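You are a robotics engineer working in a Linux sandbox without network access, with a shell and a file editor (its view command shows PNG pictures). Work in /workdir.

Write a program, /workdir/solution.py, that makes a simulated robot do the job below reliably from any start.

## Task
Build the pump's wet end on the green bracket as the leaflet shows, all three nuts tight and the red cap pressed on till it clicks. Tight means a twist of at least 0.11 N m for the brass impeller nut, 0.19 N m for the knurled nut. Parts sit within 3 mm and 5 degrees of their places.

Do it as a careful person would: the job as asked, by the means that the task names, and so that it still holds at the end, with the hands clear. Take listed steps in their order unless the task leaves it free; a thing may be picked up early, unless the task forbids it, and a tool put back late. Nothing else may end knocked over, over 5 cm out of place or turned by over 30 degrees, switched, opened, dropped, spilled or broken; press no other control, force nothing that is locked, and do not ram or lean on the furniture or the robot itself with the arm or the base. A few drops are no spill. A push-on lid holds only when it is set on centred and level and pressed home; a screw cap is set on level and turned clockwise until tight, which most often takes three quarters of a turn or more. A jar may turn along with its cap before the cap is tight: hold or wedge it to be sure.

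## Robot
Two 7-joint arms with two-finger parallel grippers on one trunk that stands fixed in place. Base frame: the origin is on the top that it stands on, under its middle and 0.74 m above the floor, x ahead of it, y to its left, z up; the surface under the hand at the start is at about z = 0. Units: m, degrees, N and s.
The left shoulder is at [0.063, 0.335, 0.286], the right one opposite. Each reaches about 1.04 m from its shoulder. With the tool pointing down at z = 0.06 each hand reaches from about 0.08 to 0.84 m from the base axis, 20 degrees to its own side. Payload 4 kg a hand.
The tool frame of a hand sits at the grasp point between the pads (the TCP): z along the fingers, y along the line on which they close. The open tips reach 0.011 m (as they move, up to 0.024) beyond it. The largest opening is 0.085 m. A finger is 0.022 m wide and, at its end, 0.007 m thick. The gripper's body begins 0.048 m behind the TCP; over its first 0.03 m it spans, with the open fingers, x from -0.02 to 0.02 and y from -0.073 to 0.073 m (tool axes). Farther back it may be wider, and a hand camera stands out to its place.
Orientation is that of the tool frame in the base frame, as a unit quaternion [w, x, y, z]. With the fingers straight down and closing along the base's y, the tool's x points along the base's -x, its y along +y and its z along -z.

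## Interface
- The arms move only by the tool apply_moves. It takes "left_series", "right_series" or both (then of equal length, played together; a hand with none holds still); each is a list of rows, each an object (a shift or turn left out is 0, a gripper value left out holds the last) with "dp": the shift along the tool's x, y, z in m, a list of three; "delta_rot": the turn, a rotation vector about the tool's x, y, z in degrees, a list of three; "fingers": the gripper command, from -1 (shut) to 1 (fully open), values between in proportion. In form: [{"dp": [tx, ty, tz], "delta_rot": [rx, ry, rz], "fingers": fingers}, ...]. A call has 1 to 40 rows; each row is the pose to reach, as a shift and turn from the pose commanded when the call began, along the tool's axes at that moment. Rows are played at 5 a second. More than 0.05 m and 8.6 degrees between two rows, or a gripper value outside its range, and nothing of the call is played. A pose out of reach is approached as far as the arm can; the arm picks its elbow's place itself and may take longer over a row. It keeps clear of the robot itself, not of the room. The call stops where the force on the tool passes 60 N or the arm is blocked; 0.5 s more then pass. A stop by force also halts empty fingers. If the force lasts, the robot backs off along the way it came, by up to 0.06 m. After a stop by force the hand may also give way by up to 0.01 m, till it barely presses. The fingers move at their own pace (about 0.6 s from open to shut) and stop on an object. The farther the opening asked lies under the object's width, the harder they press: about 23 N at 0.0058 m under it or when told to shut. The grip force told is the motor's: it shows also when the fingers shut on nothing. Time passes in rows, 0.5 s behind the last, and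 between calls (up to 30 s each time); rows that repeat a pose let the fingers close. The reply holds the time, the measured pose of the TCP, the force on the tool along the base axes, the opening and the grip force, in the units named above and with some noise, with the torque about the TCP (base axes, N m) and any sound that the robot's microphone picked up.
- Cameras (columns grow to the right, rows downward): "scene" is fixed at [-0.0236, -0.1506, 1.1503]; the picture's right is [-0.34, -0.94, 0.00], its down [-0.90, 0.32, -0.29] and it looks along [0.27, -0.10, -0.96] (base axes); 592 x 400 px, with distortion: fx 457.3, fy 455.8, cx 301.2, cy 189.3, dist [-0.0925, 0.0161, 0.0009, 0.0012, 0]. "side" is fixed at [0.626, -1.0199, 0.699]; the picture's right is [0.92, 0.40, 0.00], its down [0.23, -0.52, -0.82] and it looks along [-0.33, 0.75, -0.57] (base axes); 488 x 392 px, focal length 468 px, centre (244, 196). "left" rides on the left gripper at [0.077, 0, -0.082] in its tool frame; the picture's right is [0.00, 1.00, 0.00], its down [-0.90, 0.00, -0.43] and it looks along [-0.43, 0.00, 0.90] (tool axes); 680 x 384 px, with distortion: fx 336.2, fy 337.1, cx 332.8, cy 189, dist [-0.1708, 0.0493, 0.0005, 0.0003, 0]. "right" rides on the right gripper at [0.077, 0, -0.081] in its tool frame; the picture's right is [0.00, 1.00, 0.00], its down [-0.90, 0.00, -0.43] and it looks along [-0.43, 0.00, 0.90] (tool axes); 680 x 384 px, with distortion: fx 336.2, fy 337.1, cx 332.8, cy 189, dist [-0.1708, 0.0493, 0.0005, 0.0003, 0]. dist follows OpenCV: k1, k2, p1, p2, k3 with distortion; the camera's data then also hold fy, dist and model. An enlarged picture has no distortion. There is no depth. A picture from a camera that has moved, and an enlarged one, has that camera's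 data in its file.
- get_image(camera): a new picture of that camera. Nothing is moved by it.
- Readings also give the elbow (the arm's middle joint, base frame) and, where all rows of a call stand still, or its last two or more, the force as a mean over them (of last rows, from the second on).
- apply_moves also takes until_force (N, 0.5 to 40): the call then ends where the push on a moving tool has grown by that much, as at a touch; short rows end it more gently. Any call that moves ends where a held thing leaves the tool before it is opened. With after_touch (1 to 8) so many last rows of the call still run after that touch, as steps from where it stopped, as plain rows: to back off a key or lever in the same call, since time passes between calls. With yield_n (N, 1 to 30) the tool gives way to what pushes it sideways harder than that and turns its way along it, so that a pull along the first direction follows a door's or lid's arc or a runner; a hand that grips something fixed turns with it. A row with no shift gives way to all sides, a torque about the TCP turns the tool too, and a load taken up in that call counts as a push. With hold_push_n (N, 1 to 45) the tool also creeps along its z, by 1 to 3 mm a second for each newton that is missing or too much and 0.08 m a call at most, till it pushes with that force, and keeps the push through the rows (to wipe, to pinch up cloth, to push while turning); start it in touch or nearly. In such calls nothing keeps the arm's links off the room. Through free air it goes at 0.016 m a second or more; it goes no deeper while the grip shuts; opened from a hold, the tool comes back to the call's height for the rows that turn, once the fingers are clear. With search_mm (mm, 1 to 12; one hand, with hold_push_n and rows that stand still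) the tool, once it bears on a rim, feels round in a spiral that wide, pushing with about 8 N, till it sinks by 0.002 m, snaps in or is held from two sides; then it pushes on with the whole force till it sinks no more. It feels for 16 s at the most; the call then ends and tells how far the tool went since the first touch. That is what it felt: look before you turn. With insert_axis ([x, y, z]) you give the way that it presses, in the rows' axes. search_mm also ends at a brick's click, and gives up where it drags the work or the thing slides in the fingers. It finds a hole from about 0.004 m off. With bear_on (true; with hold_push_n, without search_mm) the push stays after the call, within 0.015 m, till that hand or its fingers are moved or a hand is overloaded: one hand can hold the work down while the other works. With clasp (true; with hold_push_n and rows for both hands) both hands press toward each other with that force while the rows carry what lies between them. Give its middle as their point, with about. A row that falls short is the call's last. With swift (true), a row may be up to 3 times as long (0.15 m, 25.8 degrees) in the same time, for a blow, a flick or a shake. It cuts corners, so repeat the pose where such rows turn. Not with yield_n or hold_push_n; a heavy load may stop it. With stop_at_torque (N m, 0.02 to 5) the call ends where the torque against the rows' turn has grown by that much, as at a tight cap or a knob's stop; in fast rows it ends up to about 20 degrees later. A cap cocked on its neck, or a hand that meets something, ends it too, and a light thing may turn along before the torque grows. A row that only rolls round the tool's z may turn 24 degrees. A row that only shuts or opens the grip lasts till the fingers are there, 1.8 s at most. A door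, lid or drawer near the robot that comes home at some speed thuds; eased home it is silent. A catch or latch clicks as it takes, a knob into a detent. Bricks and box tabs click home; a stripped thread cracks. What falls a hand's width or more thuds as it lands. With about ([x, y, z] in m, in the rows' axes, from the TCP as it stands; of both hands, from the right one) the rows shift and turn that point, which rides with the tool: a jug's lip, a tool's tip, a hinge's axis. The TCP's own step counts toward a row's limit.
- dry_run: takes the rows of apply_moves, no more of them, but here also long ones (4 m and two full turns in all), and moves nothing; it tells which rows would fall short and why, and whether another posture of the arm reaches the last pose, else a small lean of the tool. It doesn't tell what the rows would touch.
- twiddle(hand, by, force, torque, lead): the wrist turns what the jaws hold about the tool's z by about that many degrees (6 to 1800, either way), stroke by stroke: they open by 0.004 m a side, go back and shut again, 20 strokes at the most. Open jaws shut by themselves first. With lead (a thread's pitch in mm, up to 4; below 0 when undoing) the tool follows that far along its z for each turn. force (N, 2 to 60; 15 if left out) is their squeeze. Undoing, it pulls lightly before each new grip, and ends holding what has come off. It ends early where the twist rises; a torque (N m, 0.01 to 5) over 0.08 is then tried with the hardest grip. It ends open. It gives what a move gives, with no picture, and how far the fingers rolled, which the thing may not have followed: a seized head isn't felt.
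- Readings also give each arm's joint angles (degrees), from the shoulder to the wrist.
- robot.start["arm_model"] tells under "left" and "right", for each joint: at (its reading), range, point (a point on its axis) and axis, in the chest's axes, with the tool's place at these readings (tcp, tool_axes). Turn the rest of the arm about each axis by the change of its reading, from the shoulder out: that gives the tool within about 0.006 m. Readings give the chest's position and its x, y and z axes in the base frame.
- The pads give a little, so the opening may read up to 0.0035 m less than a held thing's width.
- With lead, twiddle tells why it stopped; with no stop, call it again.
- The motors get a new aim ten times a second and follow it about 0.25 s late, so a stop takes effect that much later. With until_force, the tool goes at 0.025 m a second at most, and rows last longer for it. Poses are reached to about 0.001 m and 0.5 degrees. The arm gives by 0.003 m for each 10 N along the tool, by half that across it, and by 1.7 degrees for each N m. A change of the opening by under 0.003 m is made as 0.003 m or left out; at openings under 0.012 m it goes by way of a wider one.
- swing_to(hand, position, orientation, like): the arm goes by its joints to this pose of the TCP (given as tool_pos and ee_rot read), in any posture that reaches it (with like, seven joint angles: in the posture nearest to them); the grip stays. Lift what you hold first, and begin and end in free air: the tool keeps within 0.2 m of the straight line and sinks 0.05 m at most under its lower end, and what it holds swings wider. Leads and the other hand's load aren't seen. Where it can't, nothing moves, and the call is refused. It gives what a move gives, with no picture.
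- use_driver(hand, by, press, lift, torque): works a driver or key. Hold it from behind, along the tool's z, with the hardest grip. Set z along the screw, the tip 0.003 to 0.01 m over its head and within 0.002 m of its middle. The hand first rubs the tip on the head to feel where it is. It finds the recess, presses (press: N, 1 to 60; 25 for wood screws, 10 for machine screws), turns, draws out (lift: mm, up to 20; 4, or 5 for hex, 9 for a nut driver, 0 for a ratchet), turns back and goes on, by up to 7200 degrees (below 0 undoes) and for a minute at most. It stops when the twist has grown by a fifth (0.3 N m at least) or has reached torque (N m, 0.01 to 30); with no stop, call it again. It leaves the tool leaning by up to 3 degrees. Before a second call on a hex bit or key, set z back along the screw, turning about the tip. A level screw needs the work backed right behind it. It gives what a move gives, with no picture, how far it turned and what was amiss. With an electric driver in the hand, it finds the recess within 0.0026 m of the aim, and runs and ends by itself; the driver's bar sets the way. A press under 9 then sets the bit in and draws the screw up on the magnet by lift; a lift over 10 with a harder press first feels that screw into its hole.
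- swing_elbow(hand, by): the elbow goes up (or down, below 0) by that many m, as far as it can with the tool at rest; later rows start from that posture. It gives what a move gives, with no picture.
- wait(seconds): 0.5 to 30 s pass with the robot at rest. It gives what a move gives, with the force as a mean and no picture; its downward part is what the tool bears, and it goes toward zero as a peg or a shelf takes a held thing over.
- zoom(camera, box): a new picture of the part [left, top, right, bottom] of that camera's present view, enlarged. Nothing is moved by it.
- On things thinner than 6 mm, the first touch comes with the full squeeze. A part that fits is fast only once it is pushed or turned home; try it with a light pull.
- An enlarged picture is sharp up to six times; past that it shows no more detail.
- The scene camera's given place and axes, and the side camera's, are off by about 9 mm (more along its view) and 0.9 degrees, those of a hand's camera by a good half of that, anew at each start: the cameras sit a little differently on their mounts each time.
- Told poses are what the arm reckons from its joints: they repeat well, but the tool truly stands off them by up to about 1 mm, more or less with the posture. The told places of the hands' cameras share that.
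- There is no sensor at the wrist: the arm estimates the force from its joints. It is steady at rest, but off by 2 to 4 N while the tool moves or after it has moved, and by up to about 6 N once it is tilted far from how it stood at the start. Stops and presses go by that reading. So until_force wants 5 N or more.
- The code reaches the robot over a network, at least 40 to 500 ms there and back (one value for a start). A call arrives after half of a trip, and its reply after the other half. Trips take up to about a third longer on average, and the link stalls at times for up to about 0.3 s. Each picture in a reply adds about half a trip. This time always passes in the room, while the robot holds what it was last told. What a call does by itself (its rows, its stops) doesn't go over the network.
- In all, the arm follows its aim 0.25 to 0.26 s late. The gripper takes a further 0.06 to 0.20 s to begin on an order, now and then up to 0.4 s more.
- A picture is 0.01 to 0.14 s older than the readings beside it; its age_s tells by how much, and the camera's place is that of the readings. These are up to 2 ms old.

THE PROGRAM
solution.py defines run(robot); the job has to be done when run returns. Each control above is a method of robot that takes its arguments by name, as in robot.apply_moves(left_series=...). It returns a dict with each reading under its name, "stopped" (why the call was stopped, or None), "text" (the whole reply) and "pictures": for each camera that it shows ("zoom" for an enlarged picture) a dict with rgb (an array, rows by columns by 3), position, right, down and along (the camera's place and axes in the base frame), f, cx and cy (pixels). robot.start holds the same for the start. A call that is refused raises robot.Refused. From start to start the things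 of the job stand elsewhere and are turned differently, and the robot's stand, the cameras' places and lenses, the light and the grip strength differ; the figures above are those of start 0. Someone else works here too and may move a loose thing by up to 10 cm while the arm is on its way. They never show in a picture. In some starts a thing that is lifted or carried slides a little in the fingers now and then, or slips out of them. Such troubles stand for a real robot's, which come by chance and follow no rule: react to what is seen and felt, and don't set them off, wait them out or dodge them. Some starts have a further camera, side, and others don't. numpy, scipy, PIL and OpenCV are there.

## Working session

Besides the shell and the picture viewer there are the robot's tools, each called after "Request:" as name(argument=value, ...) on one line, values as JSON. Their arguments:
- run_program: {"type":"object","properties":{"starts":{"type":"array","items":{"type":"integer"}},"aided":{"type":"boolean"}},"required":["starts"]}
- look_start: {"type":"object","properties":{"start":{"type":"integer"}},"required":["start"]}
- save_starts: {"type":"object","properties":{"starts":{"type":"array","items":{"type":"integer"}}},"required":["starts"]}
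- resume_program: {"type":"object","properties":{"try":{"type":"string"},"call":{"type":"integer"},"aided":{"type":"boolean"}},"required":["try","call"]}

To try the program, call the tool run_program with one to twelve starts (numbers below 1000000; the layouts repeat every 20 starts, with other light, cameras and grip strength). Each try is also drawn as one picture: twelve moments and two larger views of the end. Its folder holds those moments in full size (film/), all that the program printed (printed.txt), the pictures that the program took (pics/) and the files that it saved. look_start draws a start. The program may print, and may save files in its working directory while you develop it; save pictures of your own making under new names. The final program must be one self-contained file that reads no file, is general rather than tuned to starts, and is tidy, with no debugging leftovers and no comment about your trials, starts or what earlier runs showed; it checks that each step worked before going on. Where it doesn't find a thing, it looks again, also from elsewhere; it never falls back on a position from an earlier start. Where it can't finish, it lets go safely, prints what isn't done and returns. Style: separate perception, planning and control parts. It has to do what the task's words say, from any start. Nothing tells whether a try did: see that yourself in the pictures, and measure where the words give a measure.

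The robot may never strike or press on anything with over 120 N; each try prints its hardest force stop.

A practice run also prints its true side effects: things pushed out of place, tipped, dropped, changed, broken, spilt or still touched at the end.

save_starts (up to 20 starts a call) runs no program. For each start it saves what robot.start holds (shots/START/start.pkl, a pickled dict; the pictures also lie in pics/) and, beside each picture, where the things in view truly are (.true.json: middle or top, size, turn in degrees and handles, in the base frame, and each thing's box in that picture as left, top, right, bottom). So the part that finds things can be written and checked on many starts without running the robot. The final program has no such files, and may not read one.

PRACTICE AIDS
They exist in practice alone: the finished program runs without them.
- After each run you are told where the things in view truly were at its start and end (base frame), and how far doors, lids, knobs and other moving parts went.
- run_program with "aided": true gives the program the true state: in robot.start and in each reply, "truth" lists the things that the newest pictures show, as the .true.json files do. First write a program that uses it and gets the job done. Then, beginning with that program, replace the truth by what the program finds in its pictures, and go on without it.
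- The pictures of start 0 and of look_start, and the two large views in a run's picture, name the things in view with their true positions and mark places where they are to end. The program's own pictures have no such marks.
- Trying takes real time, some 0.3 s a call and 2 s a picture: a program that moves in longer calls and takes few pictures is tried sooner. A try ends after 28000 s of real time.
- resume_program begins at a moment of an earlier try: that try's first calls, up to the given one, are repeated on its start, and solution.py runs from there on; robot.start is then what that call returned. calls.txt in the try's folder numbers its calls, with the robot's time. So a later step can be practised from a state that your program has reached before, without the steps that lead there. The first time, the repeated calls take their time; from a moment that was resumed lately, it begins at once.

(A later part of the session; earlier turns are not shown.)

```bash
cd /workdir && cat src/e_planning.py src/f_hands.py
```

```text
# ======================================================================================
# Planning: reach, clearance, routes, grasps and lookouts
# ======================================================================================

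HOVER = 0.055          # how far over its grasp a hand stops to look
LEAN_RANGE = (-30, 60)  # how far a hand can lean at the bench: with its camera under it, and over it
HOME_HEIGHT = 0.42
PARKING_HEIGHT = 0.5
ARM_SPACING = 0.19     # the least distance between the middle lines of the two arms


class Arm:
    """An arm's reach, reckoned with its elbow straight up."""

    def __init__(self, start, side):
        model = start["arm_model"][side]
        chest = Pose(start["chest position"], nearest_rotation(np.transpose(start["chest axes"])))
        joints = chest.out(model["point"])
        self.shoulder = np.r_[joints[0, :2], joints[1, 2]]
        self.upper, self.fore = length(joints[3] - joints[1]), length(joints[5] - joints[3])
        self.wrist_to_tcp = length(chest.out(model["tcp"]) - joints[5])
        self.sense, self.limits = np.sign(model["axis"][0][2]), np.array(model["range"])
        self.wall_gap = lambda point: np.inf
        self.neighbour = np.full((1, 3), 9.0)  # points along the other arm
        self.parking = None

    def posture(self, tool):
        """The seven joint angles for a pose of the tool, or None if it is too far away."""
        down = tool.R[:, 2]
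        span = tool.p - down * self.wrist_to_tcp - self.shoulder
        a, b, d = self.upper, self.fore, length(span)
        if not abs(a - b) < d < a + b:
            return None
        azimuth = heading(span)
        elbow = 180 - np.degrees(np.arccos((a * a + b * b - d * d) / (2 * a * b)))
        shoulder = np.degrees(np.arccos(span[2] / d) - np.arccos((a * a + d * d - b * b) / (2 * a * d)))
        hinge = direction(azimuth + 90)
        forearm = turn(hinge * (shoulder + elbow)) @ UP
        twist = np.degrees(np.arctan2(down @ hinge, down @ np.cross(hinge, forearm)))
        wrist_hinge = turn(forearm * twist) @ hinge
        roll = np.degrees(np.arctan2(wrist_hinge @ tool.R[:, 0], -wrist_hinge @ tool.R[:, 1]))
        bend = np.degrees(np.arccos(np.clip(forearm @ down, -1, 1)))
        return np.array([self.sense * azimuth, shoulder, 0, elbow, -self.sense * twist, bend, self.sense * roll])

    def elbow(self, angles):
        return self.shoulder + self.upper * turn(direction(self.sense * angles[0] + 90) * angles[1])[:, 2]

    def skeleton(self, elbow, tool):
        """Points along the arm and in its camera."""
        joints = np.array([self.shoulder, elbow, *tool.out([[0, 0, -self.wrist_to_tcp], [0, 0, 0], [0.07, 0, -0.14]])])
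        share = np.array([0, 0.25, 0.5, 0.75])[:, None, None]
        return np.vstack([(joints[:3] + share * (joints[1:4] - joints[:3])).reshape(-1, 3), joints[3:]])

    def slack(self, tool, elbow_room=0.15):
        """By about how many degrees the arm stays inside a comfortable range, off the wall and off the other arm."""
        angles = self.posture(tool)
        if angles is None:
            return -90.0
        low, high = self.limits[:, 0] + [5, 5, 0, 20, 85, 125, 15], self.limits[:, 1] - [5, 5, 0, 3, 85, 5, 15]
        elbow = self.elbow(angles)
        room = min(self.wall_gap(elbow) - elbow_room, cdist(self.skeleton(elbow, tool), self.neighbour).min() - ARM_SPACING)
        return float(min(np.minimum(angles - low, high - angles).min(), np.degrees(room / self.upper)))

    def polar(self, tool):
        """A pose as radius and azimuth from the shoulder, height, yaw from that azimuth (0 to 360), and lean."""
        span = tool.p - self.shoulder
        lean = np.degrees(np.arcsin(-tool.R[:, 2] @ direction(tool.yaw)))
        return np.array([length(span[:2]), heading(span), tool.p[2], (tool.yaw - heading(span)) % 360, lean])

    def from_polar(self, radius, azimuth, height, yaw, lean):
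        return Pose.tool(self.shoulder * [1, 1, 0] + direction(azimuth) * radius + UP * height, azimuth + yaw, lean)


@lru_cache(maxsize=None)
def hand_points(opening_mm):
    """Points that fill the fingers, the gripper's body, the camera and the wrist, in the tool frame."""
    boxes = finger_boxes(opening_mm * MM)
    return np.vstack([box_points(*box, 6 * MM) for box in boxes[:2]] + [box_points(*box, 14 * MM) for box in boxes[2:]]
                     + [box_points(*box, 25 * MM) for box in HAND_BOXES])


class Room:
    """What stands on the bench."""

    def __init__(self, arms):
        self.bracket, self.leaflet = None, None
        self.cartons = {sign: CARTON_CORNER[0] for sign in (1, -1)}  # how far to each side of the leaflet there are none
        self.loose = []
        self.built = []
        self.robot = [(0, 0, 0.05, 0.11), (-0.01, 0, 0.025, 1.2)] + [(*arm.shoulder[:2], 0.075, 0.36) for arm in arms]
        for arm in arms:
            arm.wall_gap = self.wall_gap

    def wall_gap(self, points):
        return LEAFLET_SIZE[1] / 2 - self.leaflet.into(points)[..., 1] if self.leaflet else np.inf

    def known(self, kind=None):
        """The loose parts, of one kind or of any, about which there is no doubt."""
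        return [thing for thing in self.loose if thing.is_sure and kind in (None, thing.kind.part)]

    def pillars(self, without=None):
        """The obstacles that count as upright cylinders, as rows of x, y, radius and top."""
        rows = list(self.robot)
        for thing in [Thing(BRACKET, self.bracket)] + self.built + self.loose:
            if thing is not without:
                rows += [(*thing.pose.out([x, y, 0])[:2], r, thing.pose.p[2] + top) for x, y, r, top in thing.kind.pillars]
        return np.array(rows)

    def gaps(self, points, pillars):
        """For each point, the distance to the furniture and to these pillars."""
        x, y, radius, top = np.transpose(pillars)
        beside = np.hypot(points[:, :1] - x, points[:, 1:2] - y) - radius
        to_pillars = np.maximum(beside, points[:, 2:] - top).min(1, initial=0.15)
        to_plate = (np.abs(self.bracket.into(points)) - PLATE_SIZE * [0.5, 0.5, 1]).max(1)
        x, y, z = self.leaflet.into(points).T
        _, back, height = LEAFLET_RISE
        over_face = (z * back - (y - LEAFLET_FOOT[1]) * height) / length(LEAFLET_RISE)
        to_leaflet = np.max([np.abs(x) - LEAFLET_SIZE[0] / 2, LEAFLET_FOOT[1] - y, over_face, z - height], axis=0) - 5 * MM
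        along_wall = np.minimum(self.cartons[1] - x, self.cartons[-1] + x)
        to_cartons = np.max([along_wall, CARTON_CORNER[1] - y, z - CARTON_CORNER[2]], axis=0)
        return np.min([to_pillars, to_plate, to_leaflet, to_cartons, self.wall_gap(points)], axis=0)

    def clearance(self, points, without=None):
        """The least distance from these points to anything on the bench."""
        pillars = self.pillars(without)
        near = np.linalg.norm(pillars[:, :2] - points.mean(0)[:2], axis=1) - pillars[:, 2] < 0.35
        return float(self.gaps(points, pillars[near]).min())

    def free_cells(self):
        """Places all over the bench where a part can stand."""
        cells = self.leaflet.out(box_points((-0.64, -0.7, 0), (0.64, 0.06, 0), 0.04)[::2])
        return cells[self.gaps(cells + UP * 0.005, self.robot) > 0.005]

    def in_sight(self, eye, cells):
        """Which cells neither the furniture nor the robot's own stand hides from an eye."""
        rays = cells[:, None] + (eye - cells)[:, None] * np.linspace(0.04, 0.7, 10)[:, None]
        return (self.gaps(rays.reshape(-1, 3), self.robot).reshape(len(cells), -1) > 0).all(1)


def between(start, goal, share):
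    return Pose(start.p + (goal.p - start.p) * share, start.R @ turn(rotvec_of(start.R.T @ goal.R) * share))


def straight(start, goal, step=0.04, angle=7.0):
    """Poses along the straight way from start to goal, no farther apart than a step and an angle."""
    count = int(max(length(goal.p - start.p) / step, length(rotvec_of(start.R.T @ goal.R)) / angle)) + 1
    return [between(start, goal, i / count) for i in range(1, count + 1)]


def sweep(arm, corners):
    """Poses through corners given in the arm's polar terms."""
    poses = []
    for a, b in zip(corners, corners[1:]):
        dr, azimuth, dz, yaw, lean = b - a
        way = length([dr, np.radians(azimuth) * max(a[0], b[0]), dz])
        count = int(max(way / 0.04, np.hypot(azimuth + yaw, lean) / 7, abs(azimuth) / 7, abs(yaw) / 9)) + 1
        poses += [arm.from_polar(*(a + (b - a) * i / count)) for i in range(1, count + 1)]
    return poses


def plan_route(arm, room, start, goal, body):
    """The lowest way from start to goal on which the body (points in the tool frame) keeps clear, or None."""
    gap = lambda pose: room.clearance(pose.out(body))
    least_gap = min(0.025, gap(start) - 2 * MM, gap(goal) - 2 * MM)
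    least_slack = min(0, arm.slack(start), arm.slack(goal)) - 1
    first, last = arm.polar(start), arm.polar(goal)
    ways = [[first, last]]
    for height in (0.12, 0.17, 0.22, 0.28, 0.36, 0.46):
        for inner, outer in ((0.3, 0.62), (0.42, 0.5), (0.27, 0.3), (0.55, 0.6)):
            over = [np.r_[np.clip(end[0], inner, outer), end[1], max(height, end[2]), end[3:]] for end in (first, last)]
            middle = (over[0] + over[1]) / 2
            ways.append([first, *over, last])
            ways.append([first, over[0], np.r_[middle[:3], over[0][3:]], np.r_[middle[:3], over[1][3:]], over[1], last])
    raised = [end + [0, 0, 0.06, 0, 0] for end in (first, last)]
    ways += [[first, raised[0], *way[1:-1], *raised[1:count], last] for count in (1, 2) for way in ways[1:]]
    for corners in ways:
        poses = sweep(arm, corners)[:-1] + [goal]
        if all(arm.slack(pose) >= least_slack for pose in poses) and all(gap(pose) >= least_gap for pose in poses):
            return poses
    return None


def eye_pose(mount, point, yaw, lean, distance):
    """The tool's pose from which its camera sees a point at that distance, a little over the picture's middle."""
    camera = Pose.tool([0, 0, 0], yaw, lean) @ mount
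    return Pose.tool(point - camera.out([0, -0.1 * distance, distance]), yaw, lean)


def plan_eyes(arm, room, mount, point, yaw, lean, distance):
    """Clear poses in reach that see the point about as asked (yaw counts from the arm's azimuth), best first."""
    azimuth = heading(point - arm.shoulder)
    changes = sorted(product((0, -20, 20, -45, 45, -90, 90), (0, -10, 10, -20, 20, -35, 35), (0, -0.04, 0.05)),
                     key=lambda change: abs(change[0]) / 2 + abs(change[1]) + abs(change[2]) * 300)
    for by_yaw, by_lean, by_distance in changes:
        pose = eye_pose(mount, point, azimuth + yaw + by_yaw, lean + by_lean, distance + by_distance)
        if arm.slack(pose) > 3 and room.clearance(pose.out(hand_points(85))) > 0.03:
            yield pose


def plan_home(arm, room, yaw=180.0):
    """A pose high over the free bench, where the arm has room to change its posture."""
    toward = heading(room.bracket.p - arm.shoulder)
    poses = [arm.from_polar(radius, toward + by, HOME_HEIGHT, np.clip(yaw, 30, 330), 0)
             for by, radius in product((0, -10, 10, -20, 20, -35, 35), (0.38, 0.42, 0.32))]
    return max(poses, key=lambda pose: min(room.clearance(pose.out(hand_points(85))), 0.1) + min(arm.slack(pose), 0))


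def plan_parking(arm, room, other_arm):
    """The place to wait, far from the work and the other arm, to which the arm can swing straight from its home."""
    best, best_gap = plan_home(arm, room), 0.0
    home = arm.polar(best)
    for azimuth in range(-120, 121, 10):
        way = sweep(arm, [home, np.array([0.3, azimuth, PARKING_HEIGHT, 180, 0])])
        gap = length((way[-1].p - room.bracket.p)[:2]) + length((way[-1].p - other_arm.shoulder)[:2])
        if gap > best_gap and all(arm.slack(pose, 0.08) > 0 and room.clearance(pose.out(hand_points(85))) > 0.06 for pose in way):
            best, best_gap = way[-1], gap
    return best


def plan_lookout(hands, room, cells, worth, height):
    """The hand and the pose from which the most worth of the bench's cells is in sight; the first hand is preferred."""
    choices = []
    for hand, radius, azimuth, yaw, lean in product(hands, (0.32, 0.42, 0.52, 0.6), range(-105, 106, 15), (145, 180, 215), (0, 18)):
        pose = hand.arm.from_polar(radius, azimuth, height, yaw, lean)
        if hand.arm.slack(pose) > 3:
            camera = pose @ hand.mount
            pixels = hand.lens.pixels(camera.into(cells))
            seen = hand.lens.holds(pixels, 25) & (pixels[:, 1] < 0.66 * hand.lens.size[1])
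            seen &= np.linalg.norm(cells[:, :2] - camera.p[:2], axis=1) < 0.85 * camera.p[2]
            choices.append((worth * seen * (1 if hand is hands[0] else 0.6), hand, pose))
    best, best_worth = (None, None), 0.0
    for gain, hand, pose in sorted(choices, key=lambda choice: -choice[0].sum()):
        if gain.sum() > best_worth and room.clearance(pose.out(hand_points(85))) > 0.05:
            total = gain[gain > 0][room.in_sight((pose @ hand.mount).p, cells[gain > 0])].sum()
            if total > best_worth:
                best, best_worth = (hand, pose), total
    return best


@dataclass(frozen=True, eq=False)
class Grasp:
    thing: Thing
    side: str
    yaw: float
    lean: float
    cost: float = 0.0
    suits: bool = True  # whether the part can be fitted as it is held

    @property
    def opening(self):
        return self.thing.kind.grip_width + 12 * MM

    @property
    def pose(self):
        """The pads' lowest corner ends at the part's grip level, and the part's middle lies between them."""
        kind, tool = self.thing.kind, Pose.tool([0, 0, 0], self.yaw, self.lean)
        low_side = -1 if self.lean > 0 else 1
        if not self.lean:
            inward = FINGER_WIDTH / 2
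        else:
            inward = 20 * MM if abs(self.lean) == kind.lean else 9 * MM * np.tan(np.radians(45 - abs(self.lean)))
        corner = self.thing.pose.p - direction(self.yaw) * low_side * inward + UP * kind.grip_level
        return tool.shifted(corner - tool.out([low_side * FINGER_WIDTH / 2, 0, tip_reach(kind.grip_width)]))

    @property
    def hover(self):
        return self.pose.shifted(UP * HOVER)


def suits_fitting(arm, room, kind, lean):
    """Whether an arm can fit a part that it holds with this lean."""
    if kind is not kind.part or abs(lean) != kind.lean:
        return False
    if not lean:
        return True
    seated = Thing(kind, room.bracket @ next(step.seat for step in STEPS if step.kind is kind))
    poses = [Grasp(seated, "", room.bracket.yaw + yaw, lean).pose for yaw in (90, 270)]
    return any(min(arm.slack(pose), arm.slack(pose.shifted(UP * 0.12))) > 6 for pose in poses)


def plan_righting(part):
    """For a part with this pose in the tool frame: the lean at which to set it down, and a price for how it then lies.

    It is stood upright, or nearly so, if the hand can lean that far; else it is laid on its side.
    """
    upright = np.degrees(np.arctan2(part.R[0, 2], -part.R[2, 2]))
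    choices = [(float(np.clip(wanted, *LEAN_RANGE)), wanted, price)
               for wanted, price in ((upright, 0), (upright - 90, 70), (upright + 90, 70))]
    return min(((lean, price + 2 * abs(wrap(wanted - lean))) for lean, wanted, price in choices), key=lambda choice: choice[1])


def plan_grasps(arms, room, thing, at_hand):
    """The ways to take a part, best first: as it is to be fitted or righted, with room to spare, by the arm at hand."""
    kind, grasps = thing.kind, []
    yaws = thing.pose.yaw + np.arange(0, 360, 180 if kind.period == 360 else 60 if kind.flats else 15)
    leans = (0, 12, -12, 20, -20, 30, -30) if kind is kind.part else (0, -12, -20, -30, 20, 35, 45, 52, 60)
    for (side, arm), lean in product(arms.items(), leans):
        suits = suits_fitting(arm, room, kind, lean)
        for yaw in yaws:
            grasp = Grasp(thing, side, yaw, lean)
            slack = min(arm.slack(grasp.pose), arm.slack(grasp.hover))
            if slack < 0:
                continue
            body = hand_points(round(grasp.opening / MM))
            gap = min(room.clearance(grasp.pose.shifted(UP * rise).out(body), thing) for rise in (0, HOVER))
            if gap > 0:
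                righting = plan_righting(grasp.pose.inverse() @ thing.pose @ kind.attitude)[1]
                cost = ((0 if suits else 60 + abs(lean) / 2 + 2 * righting) + 12 * (side != at_hand) + 2 * max(0, 8 - slack)
                        + 500 * MM / (gap + 4 * MM) + 0.06 * abs(arm.polar(grasp.pose)[3] - 180))
                grasps.append(Grasp(thing, side, yaw, lean, cost, suits))
    return sorted(grasps, key=lambda grasp: grasp.cost)


def plan_set_down(arm, room, held, body, near, lean):
    """The tool's pose at this lean that sets the held part down in a free place within easy reach; or None."""
    best, best_cost = None, np.inf
    height = -Pose.tool([0, 0, 0], 0, lean).out(body)[:, 2].min()
    for place in room.bracket.out(box_points((-0.36, -0.2, 0), (0.36, 0.12, 0), 0.03)[::2]):
        reach = length((place - arm.shoulder)[:2])
        free = room.clearance(ring_points(held.kind.radius, 0.003, 8) + place) if 0.3 < reach < 0.62 else 0
        for yaw in range(60, 301, 30) if free > 0.02 else ():
            tool = Pose.tool([0, 0, 0], heading(place - arm.shoulder) + yaw, lean)
            pose = tool.shifted(place - tool.out(held.pose.p)).at_height(height)
            cost = 1 / min(free, 0.08) + 10 * length(place - near) + 0.01 * abs(yaw - 180)
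            if cost < best_cost and min(arm.slack(pose), arm.slack(pose.shifted(UP * HOVER))) > 5:
                if room.clearance(pose.out(body)) > 0.018:
                    best, best_cost = pose, cost
    return best


def at_rest(kind, pose):
    """What becomes of a part that is let go in this pose, just over the bench."""
    rest = min([kind] + [other for other in TIPPED if other.part is kind], key=lambda other: abs(other.attitude.tilt - pose.tilt))
    return Thing(rest, Pose.upright(pose.out(UP * rest.waist) * [1, 1, 0], pose.yaw if rest is kind else heading(pose.R[:, 2])))


def tool_over(held, seat, yaw):
    """The tool's pose, at about that yaw, that holds a part upright on a seat and turned to fit it."""
    tool = Pose.tool([0, 0, 0], yaw)
    part = tool @ held.pose
    if part.tilt > 1.5 and held.kind not in NUTS:
        hinge = np.cross(part.R[:, 2], UP)
        tool = Pose(R=turn(hinge / length(hinge) * part.tilt)) @ tool
    if held.kind in (IMPELLER, COVER):
        tool = Pose(R=turn(UP * wrap(seat.yaw - (tool @ held.pose).yaw, held.kind.period))) @ tool
    return tool.shifted(seat.p - (tool @ held.pose).p)


def plan_fitting_yaw(arm, held, seat, bracket):
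    """The tool's yaw for fitting a part, clear of the studs and with the wrist near its middle.

    An upright hand closes across the line of the studs; one that leans has to lean square to that line.
    """
    middle = 260 if held.kind in NUTS else 180

    def cost(yaw):
        pose = tool_over(held, seat.at_height(0.15), yaw)
        across = 0 if held.kind in (COVER, CAP, *NUTS) else abs(wrap(pose.yaw - bracket.yaw, 180))
        slack = min(arm.slack(pose), arm.slack(tool_over(held, seat, yaw)))
        return max(across, 10) + 0.25 * abs(arm.polar(pose)[3] - middle) + 20 * max(0, 8 - slack)
    return min(bracket.yaw + (np.array([90, 270]) if held.kind.lean else np.arange(0, 360, 10)), key=cost)
# ======================================================================================
# Control: the hands
# ======================================================================================

class Trouble(Exception):
    """A step did not work out."""


class Link:
    """The line to the robot, with its latest readings and the sounds that it has heard."""

    def __init__(self, robot):
        self.robot, self.readings, self.sounds = robot, robot.start, ""

    def call(self, name, **arguments):
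        try:
            reply = getattr(self.robot, name)(**arguments)
        except self.robot.Refused as refusal:
            raise Trouble(f"the robot refused {name}: {refusal}") from refusal
        if "left_tool_pos" in reply:
            self.readings = reply
        self.sounds += str(reply.get("heard") or "")
        return reply

    def has_heard(self, *sounds):
        return any(sound in self.sounds for sound in sounds)


class Hand:
    """One arm with its gripper and its camera."""

    def __init__(self, link, side):
        self.link, self.side, self.arm = link, side, Arm(link.readings, side)
        picture = link.readings["pictures"][side]
        self.lens = Lens(picture)
        self.told_mount = self.pose.inverse() @ told_camera(picture)
        self.mount_error = Pose()
        self.bracket = None        # where this hand finds the bracket
        self.aim = self.pose       # the pose last commanded
        self.opening = WIDEST      # the opening last commanded
        self.held = None           # a Thing, its pose in the tool frame
        self.grip = 0.0            # the opening at which it was taken

    def reading(self, name):
        return self.link.readings[f"{self.side}_{name}"]

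    @property
    def pose(self):
        w, x, y, z = self.reading("ee_rot")
        return Pose(self.reading("tool_pos"), Rotation.from_quat([x, y, z, w]).as_matrix())

    @property
    def width(self):
        return self.reading("grip_width")

    @property
    def is_twisted(self):
        """Whether the elbow has wandered far round from its place on top."""
        return abs(self.reading("joint angles")[2]) > 55

    @property
    def skeleton(self):
        return self.arm.skeleton(np.array(self.reading("elbow")), self.pose)

    @property
    def mount(self):
        return self.told_mount @ self.mount_error

    @property
    def body(self):
        """Points of the hand and of what it holds, in the tool frame."""
        if self.held:
            return np.vstack([hand_points(round(self.grip / MM)), self.held.pose.out(self.held.kind.hull)])
        return hand_points(round(max(self.opening, self.width) / MM))

    @property
    def load(self):
        """The pose of what it holds."""
        return self.pose @ self.held.pose

    def rows(self, poses):
        steps = [self.aim.inverse() @ pose for pose in poses]
        fingers = float(np.clip(2 * self.opening / WIDEST - 1, -1, 1))
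        return {f"{self.side}_series": [{"dp": step.p.tolist(), "delta_rot": rotvec_of(step.R).tolist(), "fingers": fingers}
                                        for step in steps]}

    def follow(self, poses, rest=0, **options):
        """Moves through the poses and rests for so many rows. Returns why it was stopped, or None."""
        poses, stopped = list(poses) + [poses[-1]] * rest, None
        while poses and not stopped:
            count = 1
            while count < min(40, len(poses)) and length(rotvec_of(self.aim.R.T @ poses[count].R)) < 165:
                count += 1
            stopped = self.link.call("apply_moves", **self.rows(poses[:count]), **options)["stopped"]
            self.aim, poses = poses[count - 1], poses[count:]
            if any("out of reach" in name for name in self.link.readings):
                stopped = stopped or "the arm fell short"
        if stopped or "hold_push_n" in options:
            self.aim = self.pose
        if self.held and self.width < self.grip / 2:
            name, self.held = self.held.kind.name, None
            raise Trouble(f"the {name} left the fingers")
        return stopped

    def move(self, goal, rest=0):
        """A straight move through free air."""
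        stopped = self.follow(straight(self.aim, goal), rest)
        if stopped:
            raise Trouble(stopped)

    def feel(self, goal, force, step=0.01):
        """A slow straight move that ends at a touch, with the aim on its line. Returns the touch's height, or None."""
        start, way = self.aim, goal.p - self.aim.p
        if not self.follow(straight(start, goal, step), rest=1, until_force=force):
            return None
        height = self.pose.p[2]
        self.follow([self.aim])
        self.aim = between(start, goal, (self.pose.p - start.p) @ way / max(way @ way, MM ** 2))
        return height

    def lower(self, goal, force, deep_enough, step=0.01):
        """Feels its way down toward the goal. Returns False if it is stopped twice at the same height, above deep_enough."""
        last = np.inf
        for _ in range(4):
            height = self.feel(goal, force, step)
            if height is None or height < deep_enough:
                if height and self.pose.p[2] > height + 0.7 * MM:
                    self.move(self.aim.at_height(height + 0.3 * MM))
                return True
            if abs(height - last) < MM:
                break
            last = height
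            self.move(goal.at_height(last + 3 * MM), rest=1)
        return False

    def feel_about(self):
        """Bears down on what it touches and feels round in a small spiral for the way in."""
        self.follow([self.aim], rest=2, hold_push_n=9, search_mm=2, insert_axis=(-UP @ self.aim.R).tolist())

    def settle(self, goal, within=0.35 * MM):
        """Goes to a pose and takes out what the arm misses it by. Short steps stick, so each new try takes a run-up."""
        self.move(goal, rest=2)
        for attempt in range(7):
            miss, askew = self.pose.p - goal.p, length(rotvec_of(goal.R.T @ self.pose.R)) > 0.7
            if length(miss[:2]) < within and abs(miss[2]) < MM and not askew:
                return
            self.aim = Pose(goal.p + miss * (1 if length(miss) > MM else 0.5), self.pose.R if askew else goal.R)
            self.follow([goal.shifted(direction(140 * attempt) * 2.5 * MM + UP * MM), goal], rest=2)

    def set_opening(self, opening):
        self.opening = opening
        self.follow([self.aim], rest=1)

    def let_go(self):
        self.held = None
        self.set_opening(min(WIDEST, self.grip + 9 * MM))

    def swing(self, goal):
        """Goes by the joints to a pose high over everything, and into the posture with the elbow up."""
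        x, y, z, w = Rotation.from_matrix(goal.R).as_quat()
        stopped = self.link.call("swing_to", hand=self.side, position=goal.p.tolist(), orientation=[w, x, y, z],
                                 like=self.arm.posture(goal).tolist())["stopped"]
        self.aim = self.pose if stopped else goal
        if stopped:
            raise Trouble(stopped)

    def can_follow(self, poses):
        """Whether the robot finds these poses in reach and clear of itself."""
        poses = poses[::-1][::len(poses) // 40 + 1][::-1]
        return "fall short" not in self.link.call("dry_run", **self.rows(poses))["text"]

    def roll(self, by):
        now = self.arm.polar(self.aim)
        stopped = self.follow(sweep(self.arm, [now, now + [0, 0, 0, by, 0]]), rest=1)
        if stopped:
            raise Trouble(stopped)

    def twiddle(self, by, pitch, torque):
        """Turns the nut between the open fingers. Returns whether the twist rose to the torque.

        The hand first goes back by whole flats, so that its strokes keep to the middle of the wrist's range.
        """
        flats = round((180 + np.sign(by) * min(abs(by), 180) / 2 - self.arm.polar(self.aim)[3]) / 60)
        if flats:
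            self.roll(60 * flats)
        stopped = self.link.call("twiddle", hand=self.side, by=float(by), force=15, torque=torque, lead=pitch)["stopped"]
        self.aim, self.opening = Pose.tool(self.pose.p, self.pose.yaw), self.width
        if stopped and "twist" not in stopped:
            raise Trouble(stopped)
        return bool(stopped)

    def view_of(self, picture):
        """A picture of this hand's camera, with the fingers marked as hiding what lies behind them."""
        camera = told_camera(picture) @ self.mount_error
        view = View(picture, camera, camera @ self.mount.inverse())
        for low, high in finger_boxes(self.width):
            view.cover(view.tool.out(box_points(np.minimum(low, high) - MM, np.maximum(low, high) + MM)))
        return view

    def look(self, points=None):
        """A view of everything ahead, or an enlarged one of these points."""
        if points is None:
            return self.view_of(self.link.call("get_image", camera=self.side)["pictures"][self.side])
        pixels = self.lens.pixels((self.pose @ self.mount).into(points))
        return self.zoom(zoom_box(pixels, self.lens.size))

    def look_at(self, thing, margin=5 * MM):
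        low, high = np.array([[-1, -1, 0], [1, 1, 0]]) * thing.kind.radius + [[0, 0, 0], [0, 0, thing.kind.height]]
        return self.look(thing.pose.out(box_points(low - margin, high + margin)))

    def zoom(self, box):
        return self.view_of(self.link.call("zoom", camera=self.side, box=box)["pictures"]["zoom"])
```

```bash
cd /workdir && cat src/g_crew.py
```

```text
# ======================================================================================
# Control: getting about, and looking round the bench
# ======================================================================================

class Crew:
    """The two hands. One of them works while the other waits out of the way."""

    def __init__(self, robot):
        self.link = Link(robot)
        self.hands = {side: Hand(self.link, side) for side in SIDES}
        self.arms = {side: hand.arm for side, hand in self.hands.items()}
        self.room = Room(self.arms.values())
        self.active = None

    def other(self, hand):
        return next(other for other in self.hands.values() if other is not hand)

    def go(self, hand, goal, rest=0):
        route = plan_route(hand.arm, self.room, hand.aim, goal, hand.body)
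        stopped = hand.follow(route, rest) if route else "there is no clear way"
        if stopped:
            raise Trouble(stopped)

    def try_to_go(self, hand, goal, beyond=()):
        """Goes to the goal, and comes to rest there, if the robot can get there and to the poses beyond it."""
        route = plan_route(hand.arm, self.room, hand.aim, goal, hand_points(85))
        if not route or not hand.can_follow(route + list(beyond)):
            return False
        stopped = hand.follow(route, rest=4)
        if stopped:
            raise Trouble(stopped)
        return True

    def go_home(self, hand):
        """Takes a hand high over the bench, and there brings its elbow up again if it has wandered."""
        home = plan_home(hand.arm, self.room, hand.arm.polar(hand.aim)[3])
        self.go(hand, home)
        if hand.is_twisted:
            hand.swing(home)

    def park(self, hand):
        self.go_home(hand)
        hand.swing(hand.arm.parking)
        self.active = None

    def park_both(self):
        """Gives each arm its place to wait and takes it there, the one that is in the other's way first."""
        waiting = sorted(self.hands.values(), key=lambda hand: length(hand.pose.p - self.room.bracket.p))
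        for hand in waiting:
            hand.arm.parking = plan_parking(hand.arm, self.room, self.other(hand).arm)
        for _ in range(6):
            hand = waiting.pop(0)
            hand.arm.neighbour = self.other(hand).skeleton
            try:
                self.park(hand)
            except Trouble:
                waiting.append(hand)
            if not waiting:
                for hand in self.hands.values():
                    hand.arm.neighbour = self.other(hand).skeleton
                return
        raise Trouble("the arms cannot get out of each other's way")

    def engage(self, hand):
        """Makes this the working hand, with its elbow well up."""
        if self.active is not hand:
            if self.active:
                self.park(self.active)
            hand.arm.neighbour = self.other(hand).skeleton
            hand.swing(plan_home(hand.arm, self.room))
            self.active = hand
        elif hand.is_twisted and not hand.held:
            self.go_home(hand)

    def travel(self, hand, goal, rest=0):
        self.engage(hand)
        self.go(hand, goal, rest)

    def turn_eye(self, hand, point, yaw, lean, distance):
        """Turns the hand's camera on a point, from about the side that is asked. Returns whether that could be done."""
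        self.engage(hand)
        poses = plan_eyes(hand.arm, self.room, hand.mount, point, yaw, lean, distance)
        return any(self.try_to_go(hand, pose) for pose in islice(poses, 8))


class Scout:
    """Finds out where things are, and enters them in the room."""

    def __init__(self, crew):
        self.crew, self.room, self.hands = crew, crew.room, list(crew.hands.values())
        self.fixed_cameras = {name: Lens(picture) for name, picture in crew.link.readings["pictures"].items() if name not in SIDES}

    def fixed_view(self, camera, box=None):
        if box:
            picture = self.crew.link.call("zoom", camera=camera, box=box)["pictures"]["zoom"]
        else:
            picture = self.crew.link.call("get_image", camera=camera)["pictures"][camera]
        return View(picture, told_camera(picture))

    def wide_views(self):
        return [self.fixed_view(camera) for camera in self.fixed_cameras] + [hand.look() for hand in self.hands]

    def map_bench(self):
        """Finds the bracket and the leaflet, and takes the arms out of the way."""
        self.room.bracket, views = self.seek_bracket()
        self.place_leaflet(views, self.room.bracket.nudged([0, 300, 0, 0, 0, 0]))
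        self.crew.park_both()

    def seek_bracket(self):
        """Returns the bracket's pose and the views that were taken. Till it is found, the hands only draw back and turn."""
        for turn_by in (0, 0, 45, -45, 90, -90, None):
            views = self.wide_views()
            bracket = find_bracket(views[-2:]) or find_bracket(
                [self.fixed_view(camera, box) for camera, lens in self.fixed_cameras.items() for box in tile_boxes(lens.size)])
            if bracket:
                return bracket, views
            for hand in self.hands if turn_by is not None else ():
                now = hand.arm.polar(hand.aim)
                drawn_back = np.r_[min(now[0], 0.3), now[1], HOME_HEIGHT, now[3:]]
                turned = np.r_[drawn_back[:3], 180 + turn_by, 0] if now[0] < 0.31 else drawn_back
                hand.follow(sweep(hand.arm, [now, drawn_back, turned]), rest=3)
        raise Trouble("the bracket is nowhere to be seen")

    def place_leaflet(self, views, near):
        leaflet, _ = fit_leaflet(views, near, 0.15, np.arange(-9, 10, 3))
        self.room.leaflet, _ = fit_leaflet(views, leaflet, 0.02, np.arange(-3, 4))

    def bracket_shape(self, bracket):
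        return BRACKET.shape.among([(thing.kind.shape, bracket.inverse() @ thing.pose) for thing in self.room.built])

    def calibrate(self, hand):
        """Looks at the bracket from several sides, to learn how the hand's camera sits and where the bracket is."""
        if hand.bracket:
            return
        near, sightings, span = self.room.bracket, [], 0.04
        hand.opening = WIDEST
        for yaw, lean in ((180, 15), (115, -10), (245, -10), (180, -25), (140, 10), (220, 10), (90, 0), (270, 0)):
            if not self.crew.turn_eye(hand, near.out([0, 0, 0.06]), yaw, lean, 0.29):
                continue
            view = hand.look(near.out(box_points((-0.07 - span, -0.05 - span, 0), (0.07 + span, 0.05 + span, SHAFT_TOP))))
            seen = fit_bracket_closely(view, self.bracket_shape(near), near, span)
            if seen.score > 0.45:
                sightings.append((view.camera, view.camera.inverse() @ seen.pose))
                near, span = Pose.upright(seen.pose.p * [1, 1, 0], seen.pose.yaw), 0.02
            answers = [solve_mount(chosen, near) for chosen in combinations(sightings, 4)]
            mount_error, bracket, miss = min(answers, key=lambda answer: answer[2], default=(None, None, np.inf))
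            if miss < 0.5 * MM:
                first = not any(other.bracket for other in self.hands)
                hand.mount_error, hand.bracket, self.room.bracket = mount_error, bracket, bracket
                if first:
                    self.check_leaflet(hand)
                return
        raise Trouble(f"the {hand.side} camera's views of the bracket do not agree")

    def check_leaflet(self, hand):
        """Looks at the leaflet with a camera that is known to be true."""
        leaflet = self.room.leaflet
        yaw = (leaflet.yaw + 90 - heading(leaflet.p - hand.arm.shoulder)) % 360
        if self.crew.turn_eye(hand, leaflet.out([0, -0.07, 0.04]), np.clip(yaw, 110, 250), 0, 0.45):
            self.place_leaflet([hand.look()], leaflet)

    def mask(self, view):
        """Marks what hides the bench in a view."""
        profile = (LEAFLET_FOOT * 1.06, -LEAFLET_FOOT, LEAFLET_FOOT + LEAFLET_RISE * [1, 1, 1.03])
        corners = [point + [sign * 0.51 * LEAFLET_SIZE[0], 0, 0] for sign in (1, -1) for point in profile]
        view.cover(self.room.leaflet.out(np.vstack([np.linspace(a, b, 12) for a, b in product(corners, corners)])))
        view.cover(self.room.bracket.out(box_points(-PLATE_SIZE * [0.5, 0.5, 0], PLATE_SIZE * [0.5, 0.5, 1])))
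        for thing in self.room.built:
            view.cover(thing.pose.out(thing.kind.hull))
        return view

    def missing(self, kind):
        """How many parts of a kind are neither built in nor known to stand on the bench."""
        known = self.room.built + self.room.known() + [hand.held for hand in self.hands if hand.held]
        return sum(step.kind is kind for step in STEPS) - sum(thing.kind is kind for thing in known)

    def identify(self, hand, guesses):
        """Takes an enlarged look at a place; returns the part that stands there, or None."""
        largest = max(guesses, key=lambda guess: guess.kind.radius)
        return recognise(self.mask(hand.look_at(largest, 8 * MM)), guesses)

    def scan(self, hand, views):
        """Enters the parts that these views of the hand's camera show."""
        guesses = [guess for view in views for top in [TopView(self.mask(view))]
                   for kind in PARTS for guess in top.candidates(kind, 0.28 if kind.faint else 0.45)]
        guesses.sort(key=lambda guess: -guess.score)
        for sign, known in self.room.cartons.items():
            self.room.cartons[sign] = free_of_cartons(views, self.room.leaflet, sign, known)
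        while guesses:
            place = guesses[0].pose.p
            here = [guess for guess in guesses if length(guess.pose.p - place) < 12 * MM]
            guesses = [guess for guess in guesses if guess not in here]
            on_free_bench = self.room.gaps(place[None] + UP * 0.005, self.room.robot)[0] > -0.02
            is_new = all(length(thing.pose.p - place) > min(thing.kind.radius, 0.022) + 0.008 for thing in self.room.known())
            thing = self.identify(hand, here) if on_free_bench and is_new else None
            if thing:
                self.enter(thing)

    def enter(self, thing):
        """Adds a part to the room. If that makes one too many, the nearest of the others has been moved there."""
        distance = lambda other: length(other.pose.p - thing.pose.p)
        self.room.loose = [other for other in self.room.loose if other.is_sure or distance(other) > 0.02]
        others = self.room.known(thing.kind)
        if thing.is_sure and others and self.missing(thing.kind) <= 0:
            self.room.loose.remove(min(others, key=distance))
        self.room.loose.append(thing)

    def survey(self, kinds, around, height, looks):
        """Looks over the bench, outward from a place, until no part of these kinds is missing."""
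        cells = self.room.free_cells()
        worth = np.exp(-np.linalg.norm(cells - around * [1, 1, 0], axis=1) / 0.15)
        for _ in range(looks):
            if not any(self.missing(kind) > 0 for kind in kinds):
                return
            hands = sorted(self.hands, key=lambda hand: hand is not self.crew.active)
            hand, pose = plan_lookout(hands, self.room, cells, worth, height)
            if hand is None:
                return
            self.calibrate(hand)
            hand.opening = WIDEST
            self.crew.engage(hand)
            eye = (pose @ hand.mount).p
            near = np.linalg.norm((cells - eye)[:, :2], axis=1) < eye[2]
            worth[near] *= 0.7
            if self.crew.try_to_go(hand, pose):
                views = [hand.zoom(box) for box in tile_boxes(hand.lens.size)]
                self.scan(hand, views)
                patches = cells[:, None] + ring_points(0.025, 0.01, 6)
                shown = np.any([view.shows(view.pixels(patches)).all(1) for view in views], axis=0)
                worth[near & shown & self.room.in_sight(eye, cells)] *= 0.02
```

```bash
cd /workdir && cat src/h_job.py
```

```text
# ======================================================================================
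# Control: fetching the parts
# ======================================================================================

class Picker:
    """Takes parts from the bench."""

    def __init__(self, crew, scout):
        self.crew, self.scout, self.room = crew, scout, crew.room

    def fetch(self, kind):
        """Returns a hand that holds a part of this kind as it is to be fitted."""
        if not self.room.known(kind):
            self.search(kind)
        grasp = self.pick_up(self.room.known(kind) or [thing for thing in self.room.loose if thing.kind is kind])
        if not grasp.suits:
            self.pick_up([self.set_down(self.crew.active)], for_fitting=True)
        return self.crew.active

    def search(self, kind):
        """Looks for a part round the working hand, and failing that, takes stock of the whole bench anew."""
        self.scout.survey([kind], self.crew.active.pose.p, 0.3, 3)
        if not any(thing.kind is kind for thing in self.room.loose):
            self.crew.go_home(self.crew.active)
            self.room.loose.clear()
            self.scout.survey(PARTS, self.room.bracket.p, 0.34, 14)

    def approach(self, things, for_fitting):
        """Brings a hand over one of the things, for the best grasp that the robot can make."""
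        at_hand = self.crew.active.side if self.crew.active else None
        grasps = [grasp for thing in things for grasp in plan_grasps(self.crew.arms, self.room, thing, at_hand)]
        grasps = sorted((grasp for grasp in grasps if grasp.suits or not for_fitting), key=lambda grasp: grasp.cost)
        for grasp in grasps[:40]:
            hand = self.crew.hands[grasp.side]
            self.scout.calibrate(hand)
            self.crew.engage(hand)
            hand.opening = grasp.opening
            if self.crew.try_to_go(hand, grasp.hover, [grasp.pose]):
                return hand, grasp
        self.room.loose = [thing for thing in self.room.loose if thing not in things]
        raise Trouble("none is to be seen within reach")

    def spot(self, hand, grasp, span):
        """Looks at the part that is about to be taken. Returns the grasp, set right by what is seen."""
        thing = grasp.thing
        seen = recognise(hand.look_at(thing, span + 2 * MM), [thing], span)
        self.room.loose = [other for other in self.room.loose if other is not thing]
        if seen:
            self.scout.enter(seen)
        if not seen or seen.kind is not thing.kind:
            raise Trouble("it is no longer where it was")
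        yaw = grasp.yaw + (wrap(seen.pose.yaw - grasp.yaw, 60) if seen.kind.flats else 0)
        return replace(grasp, thing=seen, yaw=yaw)

    def pick_up(self, things, for_fitting=False):
        hand, grasp = self.approach(things, for_fitting)
        kind = grasp.thing.kind
        grasp = self.spot(hand, grasp, 8 * MM)
        self.scout.scan(hand, [hand.look()])
        if self.room.clearance(grasp.pose.out(hand.body), grasp.thing) < -MM:
            raise Trouble("something stands in the way")
        hand.settle(grasp.pose.shifted(UP * (kind.height - kind.grip_level + 0.006)), within=0.7 * MM)
        grasp = self.spot(hand, grasp, 3 * MM)
        if not hand.lower(grasp.pose, 8, grasp.pose.p[2] + MM):
            raise Trouble("the fingers met something")
        hand.move(hand.aim, rest=1)
        thing = self.spot(hand, grasp, 2 * MM).thing
        hand.set_opening(0)
        if abs(hand.width - kind.grip_width) > 4 * MM:
            hand.set_opening(grasp.opening)
            raise Trouble("the fingers missed it")
        self.room.loose.remove(thing)
        hand.held, hand.grip = Thing(kind.part, hand.pose.inverse() @ thing.pose @ kind.attitude), hand.width
        hand.held.pose.p[1] = 0
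        hand.move(grasp.hover)
        return grasp

    def set_down(self, hand, lean=None):
        """Leaves the held part in a free place, upright if the hand can lean that far."""
        lean = plan_righting(hand.held.pose)[0] if lean is None else lean
        goal = plan_set_down(hand.arm, self.room, hand.held, hand.body, hand.pose.p, lean)
        if goal is None:
            raise Trouble("there is no free place to set it down")
        self.crew.travel(hand, goal.shifted(UP * 0.02))
        hand.lower(goal.shifted(-UP * 2 * MM), 6, goal.p[2] + 2 * MM, step=0.005)
        thing = at_rest(hand.held.kind, hand.load)
        hand.let_go()
        self.room.loose.append(thing)
        hand.move(hand.aim.shifted(UP * HOVER))
        return thing


# ======================================================================================
# Control: fitting the parts
# ======================================================================================

OVER_THE_WORK = 0.18        # the height of a hand that looks at the work
LOWEST_TURNING_TIPS = 0.128  # lower than this, fingers that turn a knurled nut would meet the cover's inlet


class Fitter:
    """Puts parts on the bracket and makes them fast."""

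    def __init__(self, crew, scout):
        self.crew, self.scout, self.room = crew, scout, crew.room

    def check_load(self, hand):
        """Looks how the part lies in the fingers."""
        seen = fit_held(hand.look_at(Thing(hand.held.kind, hand.load), 8 * MM), hand.held)
        if seen.score < (0.25 if seen.kind.faint else 0.35):
            raise Trouble("it does not lie in the fingers as it should")
        hand.held = seen
        if hand.load.tilt > (4 if seen.kind in NUTS else 9):
            raise Trouble("it lies askew in the fingers")

    def line_up(self, hand, step):
        """Holds the part just over its shaft or stud. Returns its seat, as measured from there, and the tool's yaw."""
        seat = hand.bracket @ step.seat
        yaw = plan_fitting_yaw(hand.arm, hand.held, seat, hand.bracket)
        self.crew.travel(hand, tool_over(hand.held, seat.at_height(step.entry + 0.015), yaw), rest=4)
        self.check_load(hand)
        view = hand.look(hand.bracket.out(box_points((-0.07, -0.05, 0), (0.07, 0.05, SHAFT_TOP))))
        view.cover(hand.load.out(step.kind.hull))
        seat = refit_bracket(view, self.scout.bracket_shape(hand.bracket), hand.bracket) @ step.seat
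        hand.settle(tool_over(hand.held, seat.at_height(step.entry + 0.004), yaw))
        return seat, yaw

    def put_on(self, hand, step):
        """Lowers the held part onto its shaft or stud and leaves it there."""
        for _ in range(3):
            seat, yaw = self.line_up(hand, step)
            way = self.start_nut if step.pitch else self.nest if step.kind in CASINGS else self.slide_on
            if way(hand, step, seat, yaw):
                return
            hand.move(hand.aim.shifted(UP * (step.entry + 0.015 - hand.load.p[2])))
        raise Trouble("it does not go down")

    def slide_on(self, hand, step, seat, yaw):
        """Lowers the part as far as the shaft lets the hand go, and lets it go there. Returns whether it went down."""
        goal = tool_over(hand.held, seat.shifted(-UP * 1.5 * MM), yaw)
        goal = goal.at_height(max(goal.p[2], SHAFT_TOP - PALM_BEHIND_TCP + 1.5 * MM))
        deep_enough = tool_over(hand.held, seat.at_height(step.entry - MM), yaw).p[2] if step.kind is CAP else goal.p[2] + 3.5 * MM
        if not hand.lower(goal, 10, deep_enough):
            hand.feel_about()
            if not hand.lower(hand.pose.at_height(goal.p[2]), 10, deep_enough):
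                return False
        hand.let_go()
        return True

    def nest(self, hand, step, seat, yaw):
        """Sets a casing over its spigot and lets it go there. Returns whether it went down."""
        seated = tool_over(hand.held, seat, yaw)
        over = seated.shifted(UP * 6 * MM)
        if not hand.lower(over, 10, over.p[2] + MM):
            return False
        hand.settle(over)
        deep_enough = seated.p[2] + 1.3 * MM
        if not hand.lower(seated.shifted(-UP * 2 * MM), 8, deep_enough, step=0.004):
            hand.feel_about()
            if hand.pose.p[2] > deep_enough:
                return False
        print('  nested', (hand.pose.p - seated.p) * 1e3)
        hand.let_go()
        return True

    def start_nut(self, hand, step, seat, yaw):
        """Presses the nut on its thread and gives it half a turn. Returns whether it went onto the thread."""
        deep_enough = tool_over(hand.held, seat.at_height(step.entry - 2.2 * MM), yaw).p[2]
        if not hand.lower(tool_over(hand.held, seat, yaw), 7, deep_enough, step=0.004):
            return False
        axis = Pose(hand.aim.out(hand.held.pose.p))
        hand.follow([axis.nudged([0, 0, 0, 0, 0, -by]) @ axis.inverse() @ hand.aim for by in range(8, 161, 8)], hold_push_n=5)
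        print('  started', (hand.load.p - seat.p) * 1e3)
        if hand.pose.p[2] > deep_enough:
            return False
        hand.let_go()
        return True

    def rise(self, hand):
        hand.move(hand.aim.at_height(max(OVER_THE_WORK, hand.aim.p[2] + 0.02)), rest=4)

    def go_over(self, hand, step):
        """Brings the empty hand to where it looks down on a seat."""
        seat = hand.bracket @ step.seat
        nothing = Thing(step.kind, Pose.tool([0, 0, 0], 0).inverse())
        yaw = plan_fitting_yaw(hand.arm, nothing, seat, hand.bracket)
        hand.opening = min(WIDEST, step.kind.grip_width + 12 * MM)
        self.crew.travel(hand, Pose.tool(seat.at_height(max(OVER_THE_WORK, seat.p[2] + 0.06)).p, yaw), rest=4)

    def examine(self, hand, step):
        """The part as it is seen on or over its seat, or None."""
        seat = hand.bracket @ step.seat
        others = [thing for thing in self.room.built if length(thing.pose.p - seat.p) > MM or thing.kind is not step.kind]
        view = hand.look_at(Thing(step.kind, seat), 0.012)
        seen = fit_seated(view, step.kind, seat, others)
        return seen if is_borne_out(view, seen, 0.16) else None

    def reach_for_nut(self, hand, step):
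        """Sets the open fingers round a nut that is on its thread. Returns how far it stands over its seat."""
        hand.move(hand.aim, rest=2)
        nut = self.examine(hand, step)
        if nut is None:
            raise Trouble("it is not on its thread")
        seat = hand.bracket @ step.seat
        gap = nut.pose.p[2] - seat.p[2]
        yaw = hand.pose.yaw + (wrap(nut.pose.yaw - hand.pose.yaw, 60) if step.kind.flats else 0)
        goal = Grasp(Thing(step.kind, seat.at_height(nut.pose.p[2])), hand.side, yaw, 0).pose
        if step.kind is KNURLED_NUT:
            lowest = LOWEST_TURNING_TIPS + tip_reach(step.kind.grip_width) + np.clip(gap, 0, 2.5 * MM)
            goal = goal.at_height(max(goal.p[2], lowest))
        if hand.pose.p[2] > goal.p[2] + 4 * MM:
            hand.move(goal.at_height(hand.aim.p[2]))
            if not hand.lower(goal, 8, goal.p[2] + 2 * MM):
                raise Trouble("the fingers met something")
        hand.settle(goal, within=0.6 * MM)
        return gap

    def run_down(self, hand, step):
        """Turns a nut of the cover down till it nearly bears; any farther, and alone, it would tip the cover."""
        for _ in range(6):
            by = 360 * (self.reach_for_nut(hand, step) - 0.6 * MM) / (step.pitch * MM)
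            if by < 90 or hand.twiddle(min(by, 900), step.pitch, 1.15 * step.torque) or by <= 900:
                return
        raise Trouble("it does not run down")

    def tighten(self, hand, step):
        """Turns a nut till it twice withstands more twist than it has to."""
        for _ in range(7):
            by = 360 * self.reach_for_nut(hand, step) / (step.pitch * MM)
            if hand.twiddle(np.clip(by + 360, 360, 900), step.pitch, 1.15 * step.torque):
                if any(hand.twiddle(60, step.pitch, factor * step.torque) for factor in (1.7, 1.15)):
                    return
        raise Trouble("it does not get tight")

    def clamp_cover(self):
        """Tightens the cover's nuts. If one gets tight too high up, the other has tipped the cover and is eased off."""
        hand = self.crew.active
        for step, other in (COVER_NUTS[::-1], COVER_NUTS):
            self.go_over(hand, step)
            self.tighten(hand, step)
            self.rise(hand)
            nut = self.examine(hand, step)
            if nut and nut.pose.p[2] > step.seat.p[2] + 2 * MM:
                self.go_over(hand, other)
                self.reach_for_nut(hand, other)
                hand.twiddle(-400, -other.pitch, 5 * other.torque)
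                raise Trouble("the cover is not level")

    def press_home(self, hand, step):
        """Presses the cap down with the nearly shut fingers, till it clicks."""
        seat = hand.bracket @ step.seat
        over = Pose.tool(seat.at_height(step.entry + CAP.height + 0.006 + tip_reach(0)).p, hand.pose.yaw)
        hand.move(over)
        hand.set_opening(0.016)
        for _ in range(3):
            hand.feel(over.shifted(-UP * 0.036), 38, step=0.002)
            hand.move(over)
            if hand.link.has_heard("snap", "click"):
                hand.set_opening(WIDEST)
                return
        raise Trouble("it does not click")


# ======================================================================================
# Control: the job
# ======================================================================================

ATTEMPTS = 8


class Job:
    """Goes through the steps of the leaflet."""

    def __init__(self, robot):
        self.crew = Crew(robot)
        self.scout, self.room = Scout(self.crew), self.crew.room
        self.picker, self.fitter = Picker(self.crew, self.scout), Fitter(self.crew, self.scout)
        self.offered = False  # whether the part in hand may have been left on its seat

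    def persist(self, name, action):
        """Tries an action till it works, getting clear after each failure."""
        for _ in range(ATTEMPTS):
            try:
                return action()
            except Trouble as trouble:
                print(f"Trouble with the {name}: {trouble}.")
                self.get_clear()
        raise Trouble(f"the {name} could not be managed")

    def get_clear(self):
        """Lifts the working hand away from what it was at, and sets down what it holds."""
        hand = self.crew.active
        if hand:
            with suppress(Trouble):
                if not hand.held and hand.width < 0.01:
                    hand.set_opening(0.03)
                hand.follow(straight(hand.aim, hand.aim.at_height(max(hand.aim.p[2] + 0.02, 0.2))))
                if hand.held:
                    self.picker.set_down(hand)
                    self.offered = False

    def prepare(self):
        self.scout.map_bench()
        self.persist("survey", lambda: self.scout.survey(PARTS, self.room.bracket.p, HOME_HEIGHT, 8))

    def do(self, step):
        self.offered = False
        self.persist(step.kind.name, partial(self.fit, step))
        if step is COVER_NUTS[-1]:
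            self.persist("knurled nuts", self.fitter.clamp_cover)

    def fit(self, step):
        """Gets a part onto its seat, unless an earlier attempt has left it there, and makes it fast."""
        hand, fitter = self.crew.active, self.fitter
        if self.offered:
            fitter.go_over(hand, step)
        if not (self.offered and fitter.examine(hand, step)):
            self.offered = False
            hand = self.picker.fetch(step.kind)
            self.offered, self.crew.link.sounds = True, ""
            fitter.put_on(hand, step)
        if step.kind is CAP:
            fitter.press_home(hand, step)
        elif step.kind is BRASS_NUT:
            fitter.tighten(hand, step)
        elif step.kind is KNURLED_NUT:
            fitter.run_down(hand, step)
        fitter.rise(hand)
        fitter.examine(hand, step)
        self.room.built.append(Thing(step.kind, hand.bracket @ step.seat))

    def stand_clear(self):
        self.get_clear()
        if self.crew.active:
            with suppress(Trouble):
                self.crew.go_home(self.crew.active)


def run(robot):
    job, left = Job(robot), list(STEPS)
    try:
        job.prepare()
        while left:
            job.do(left[0])
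            left.pop(0)
    except Trouble as trouble:
        print(f"Stopping: {trouble}.")
    job.stand_clear()
    print("Not done: " + ", ".join(step.kind.name for step in left) + "." if left else "The wet end is built.")
```

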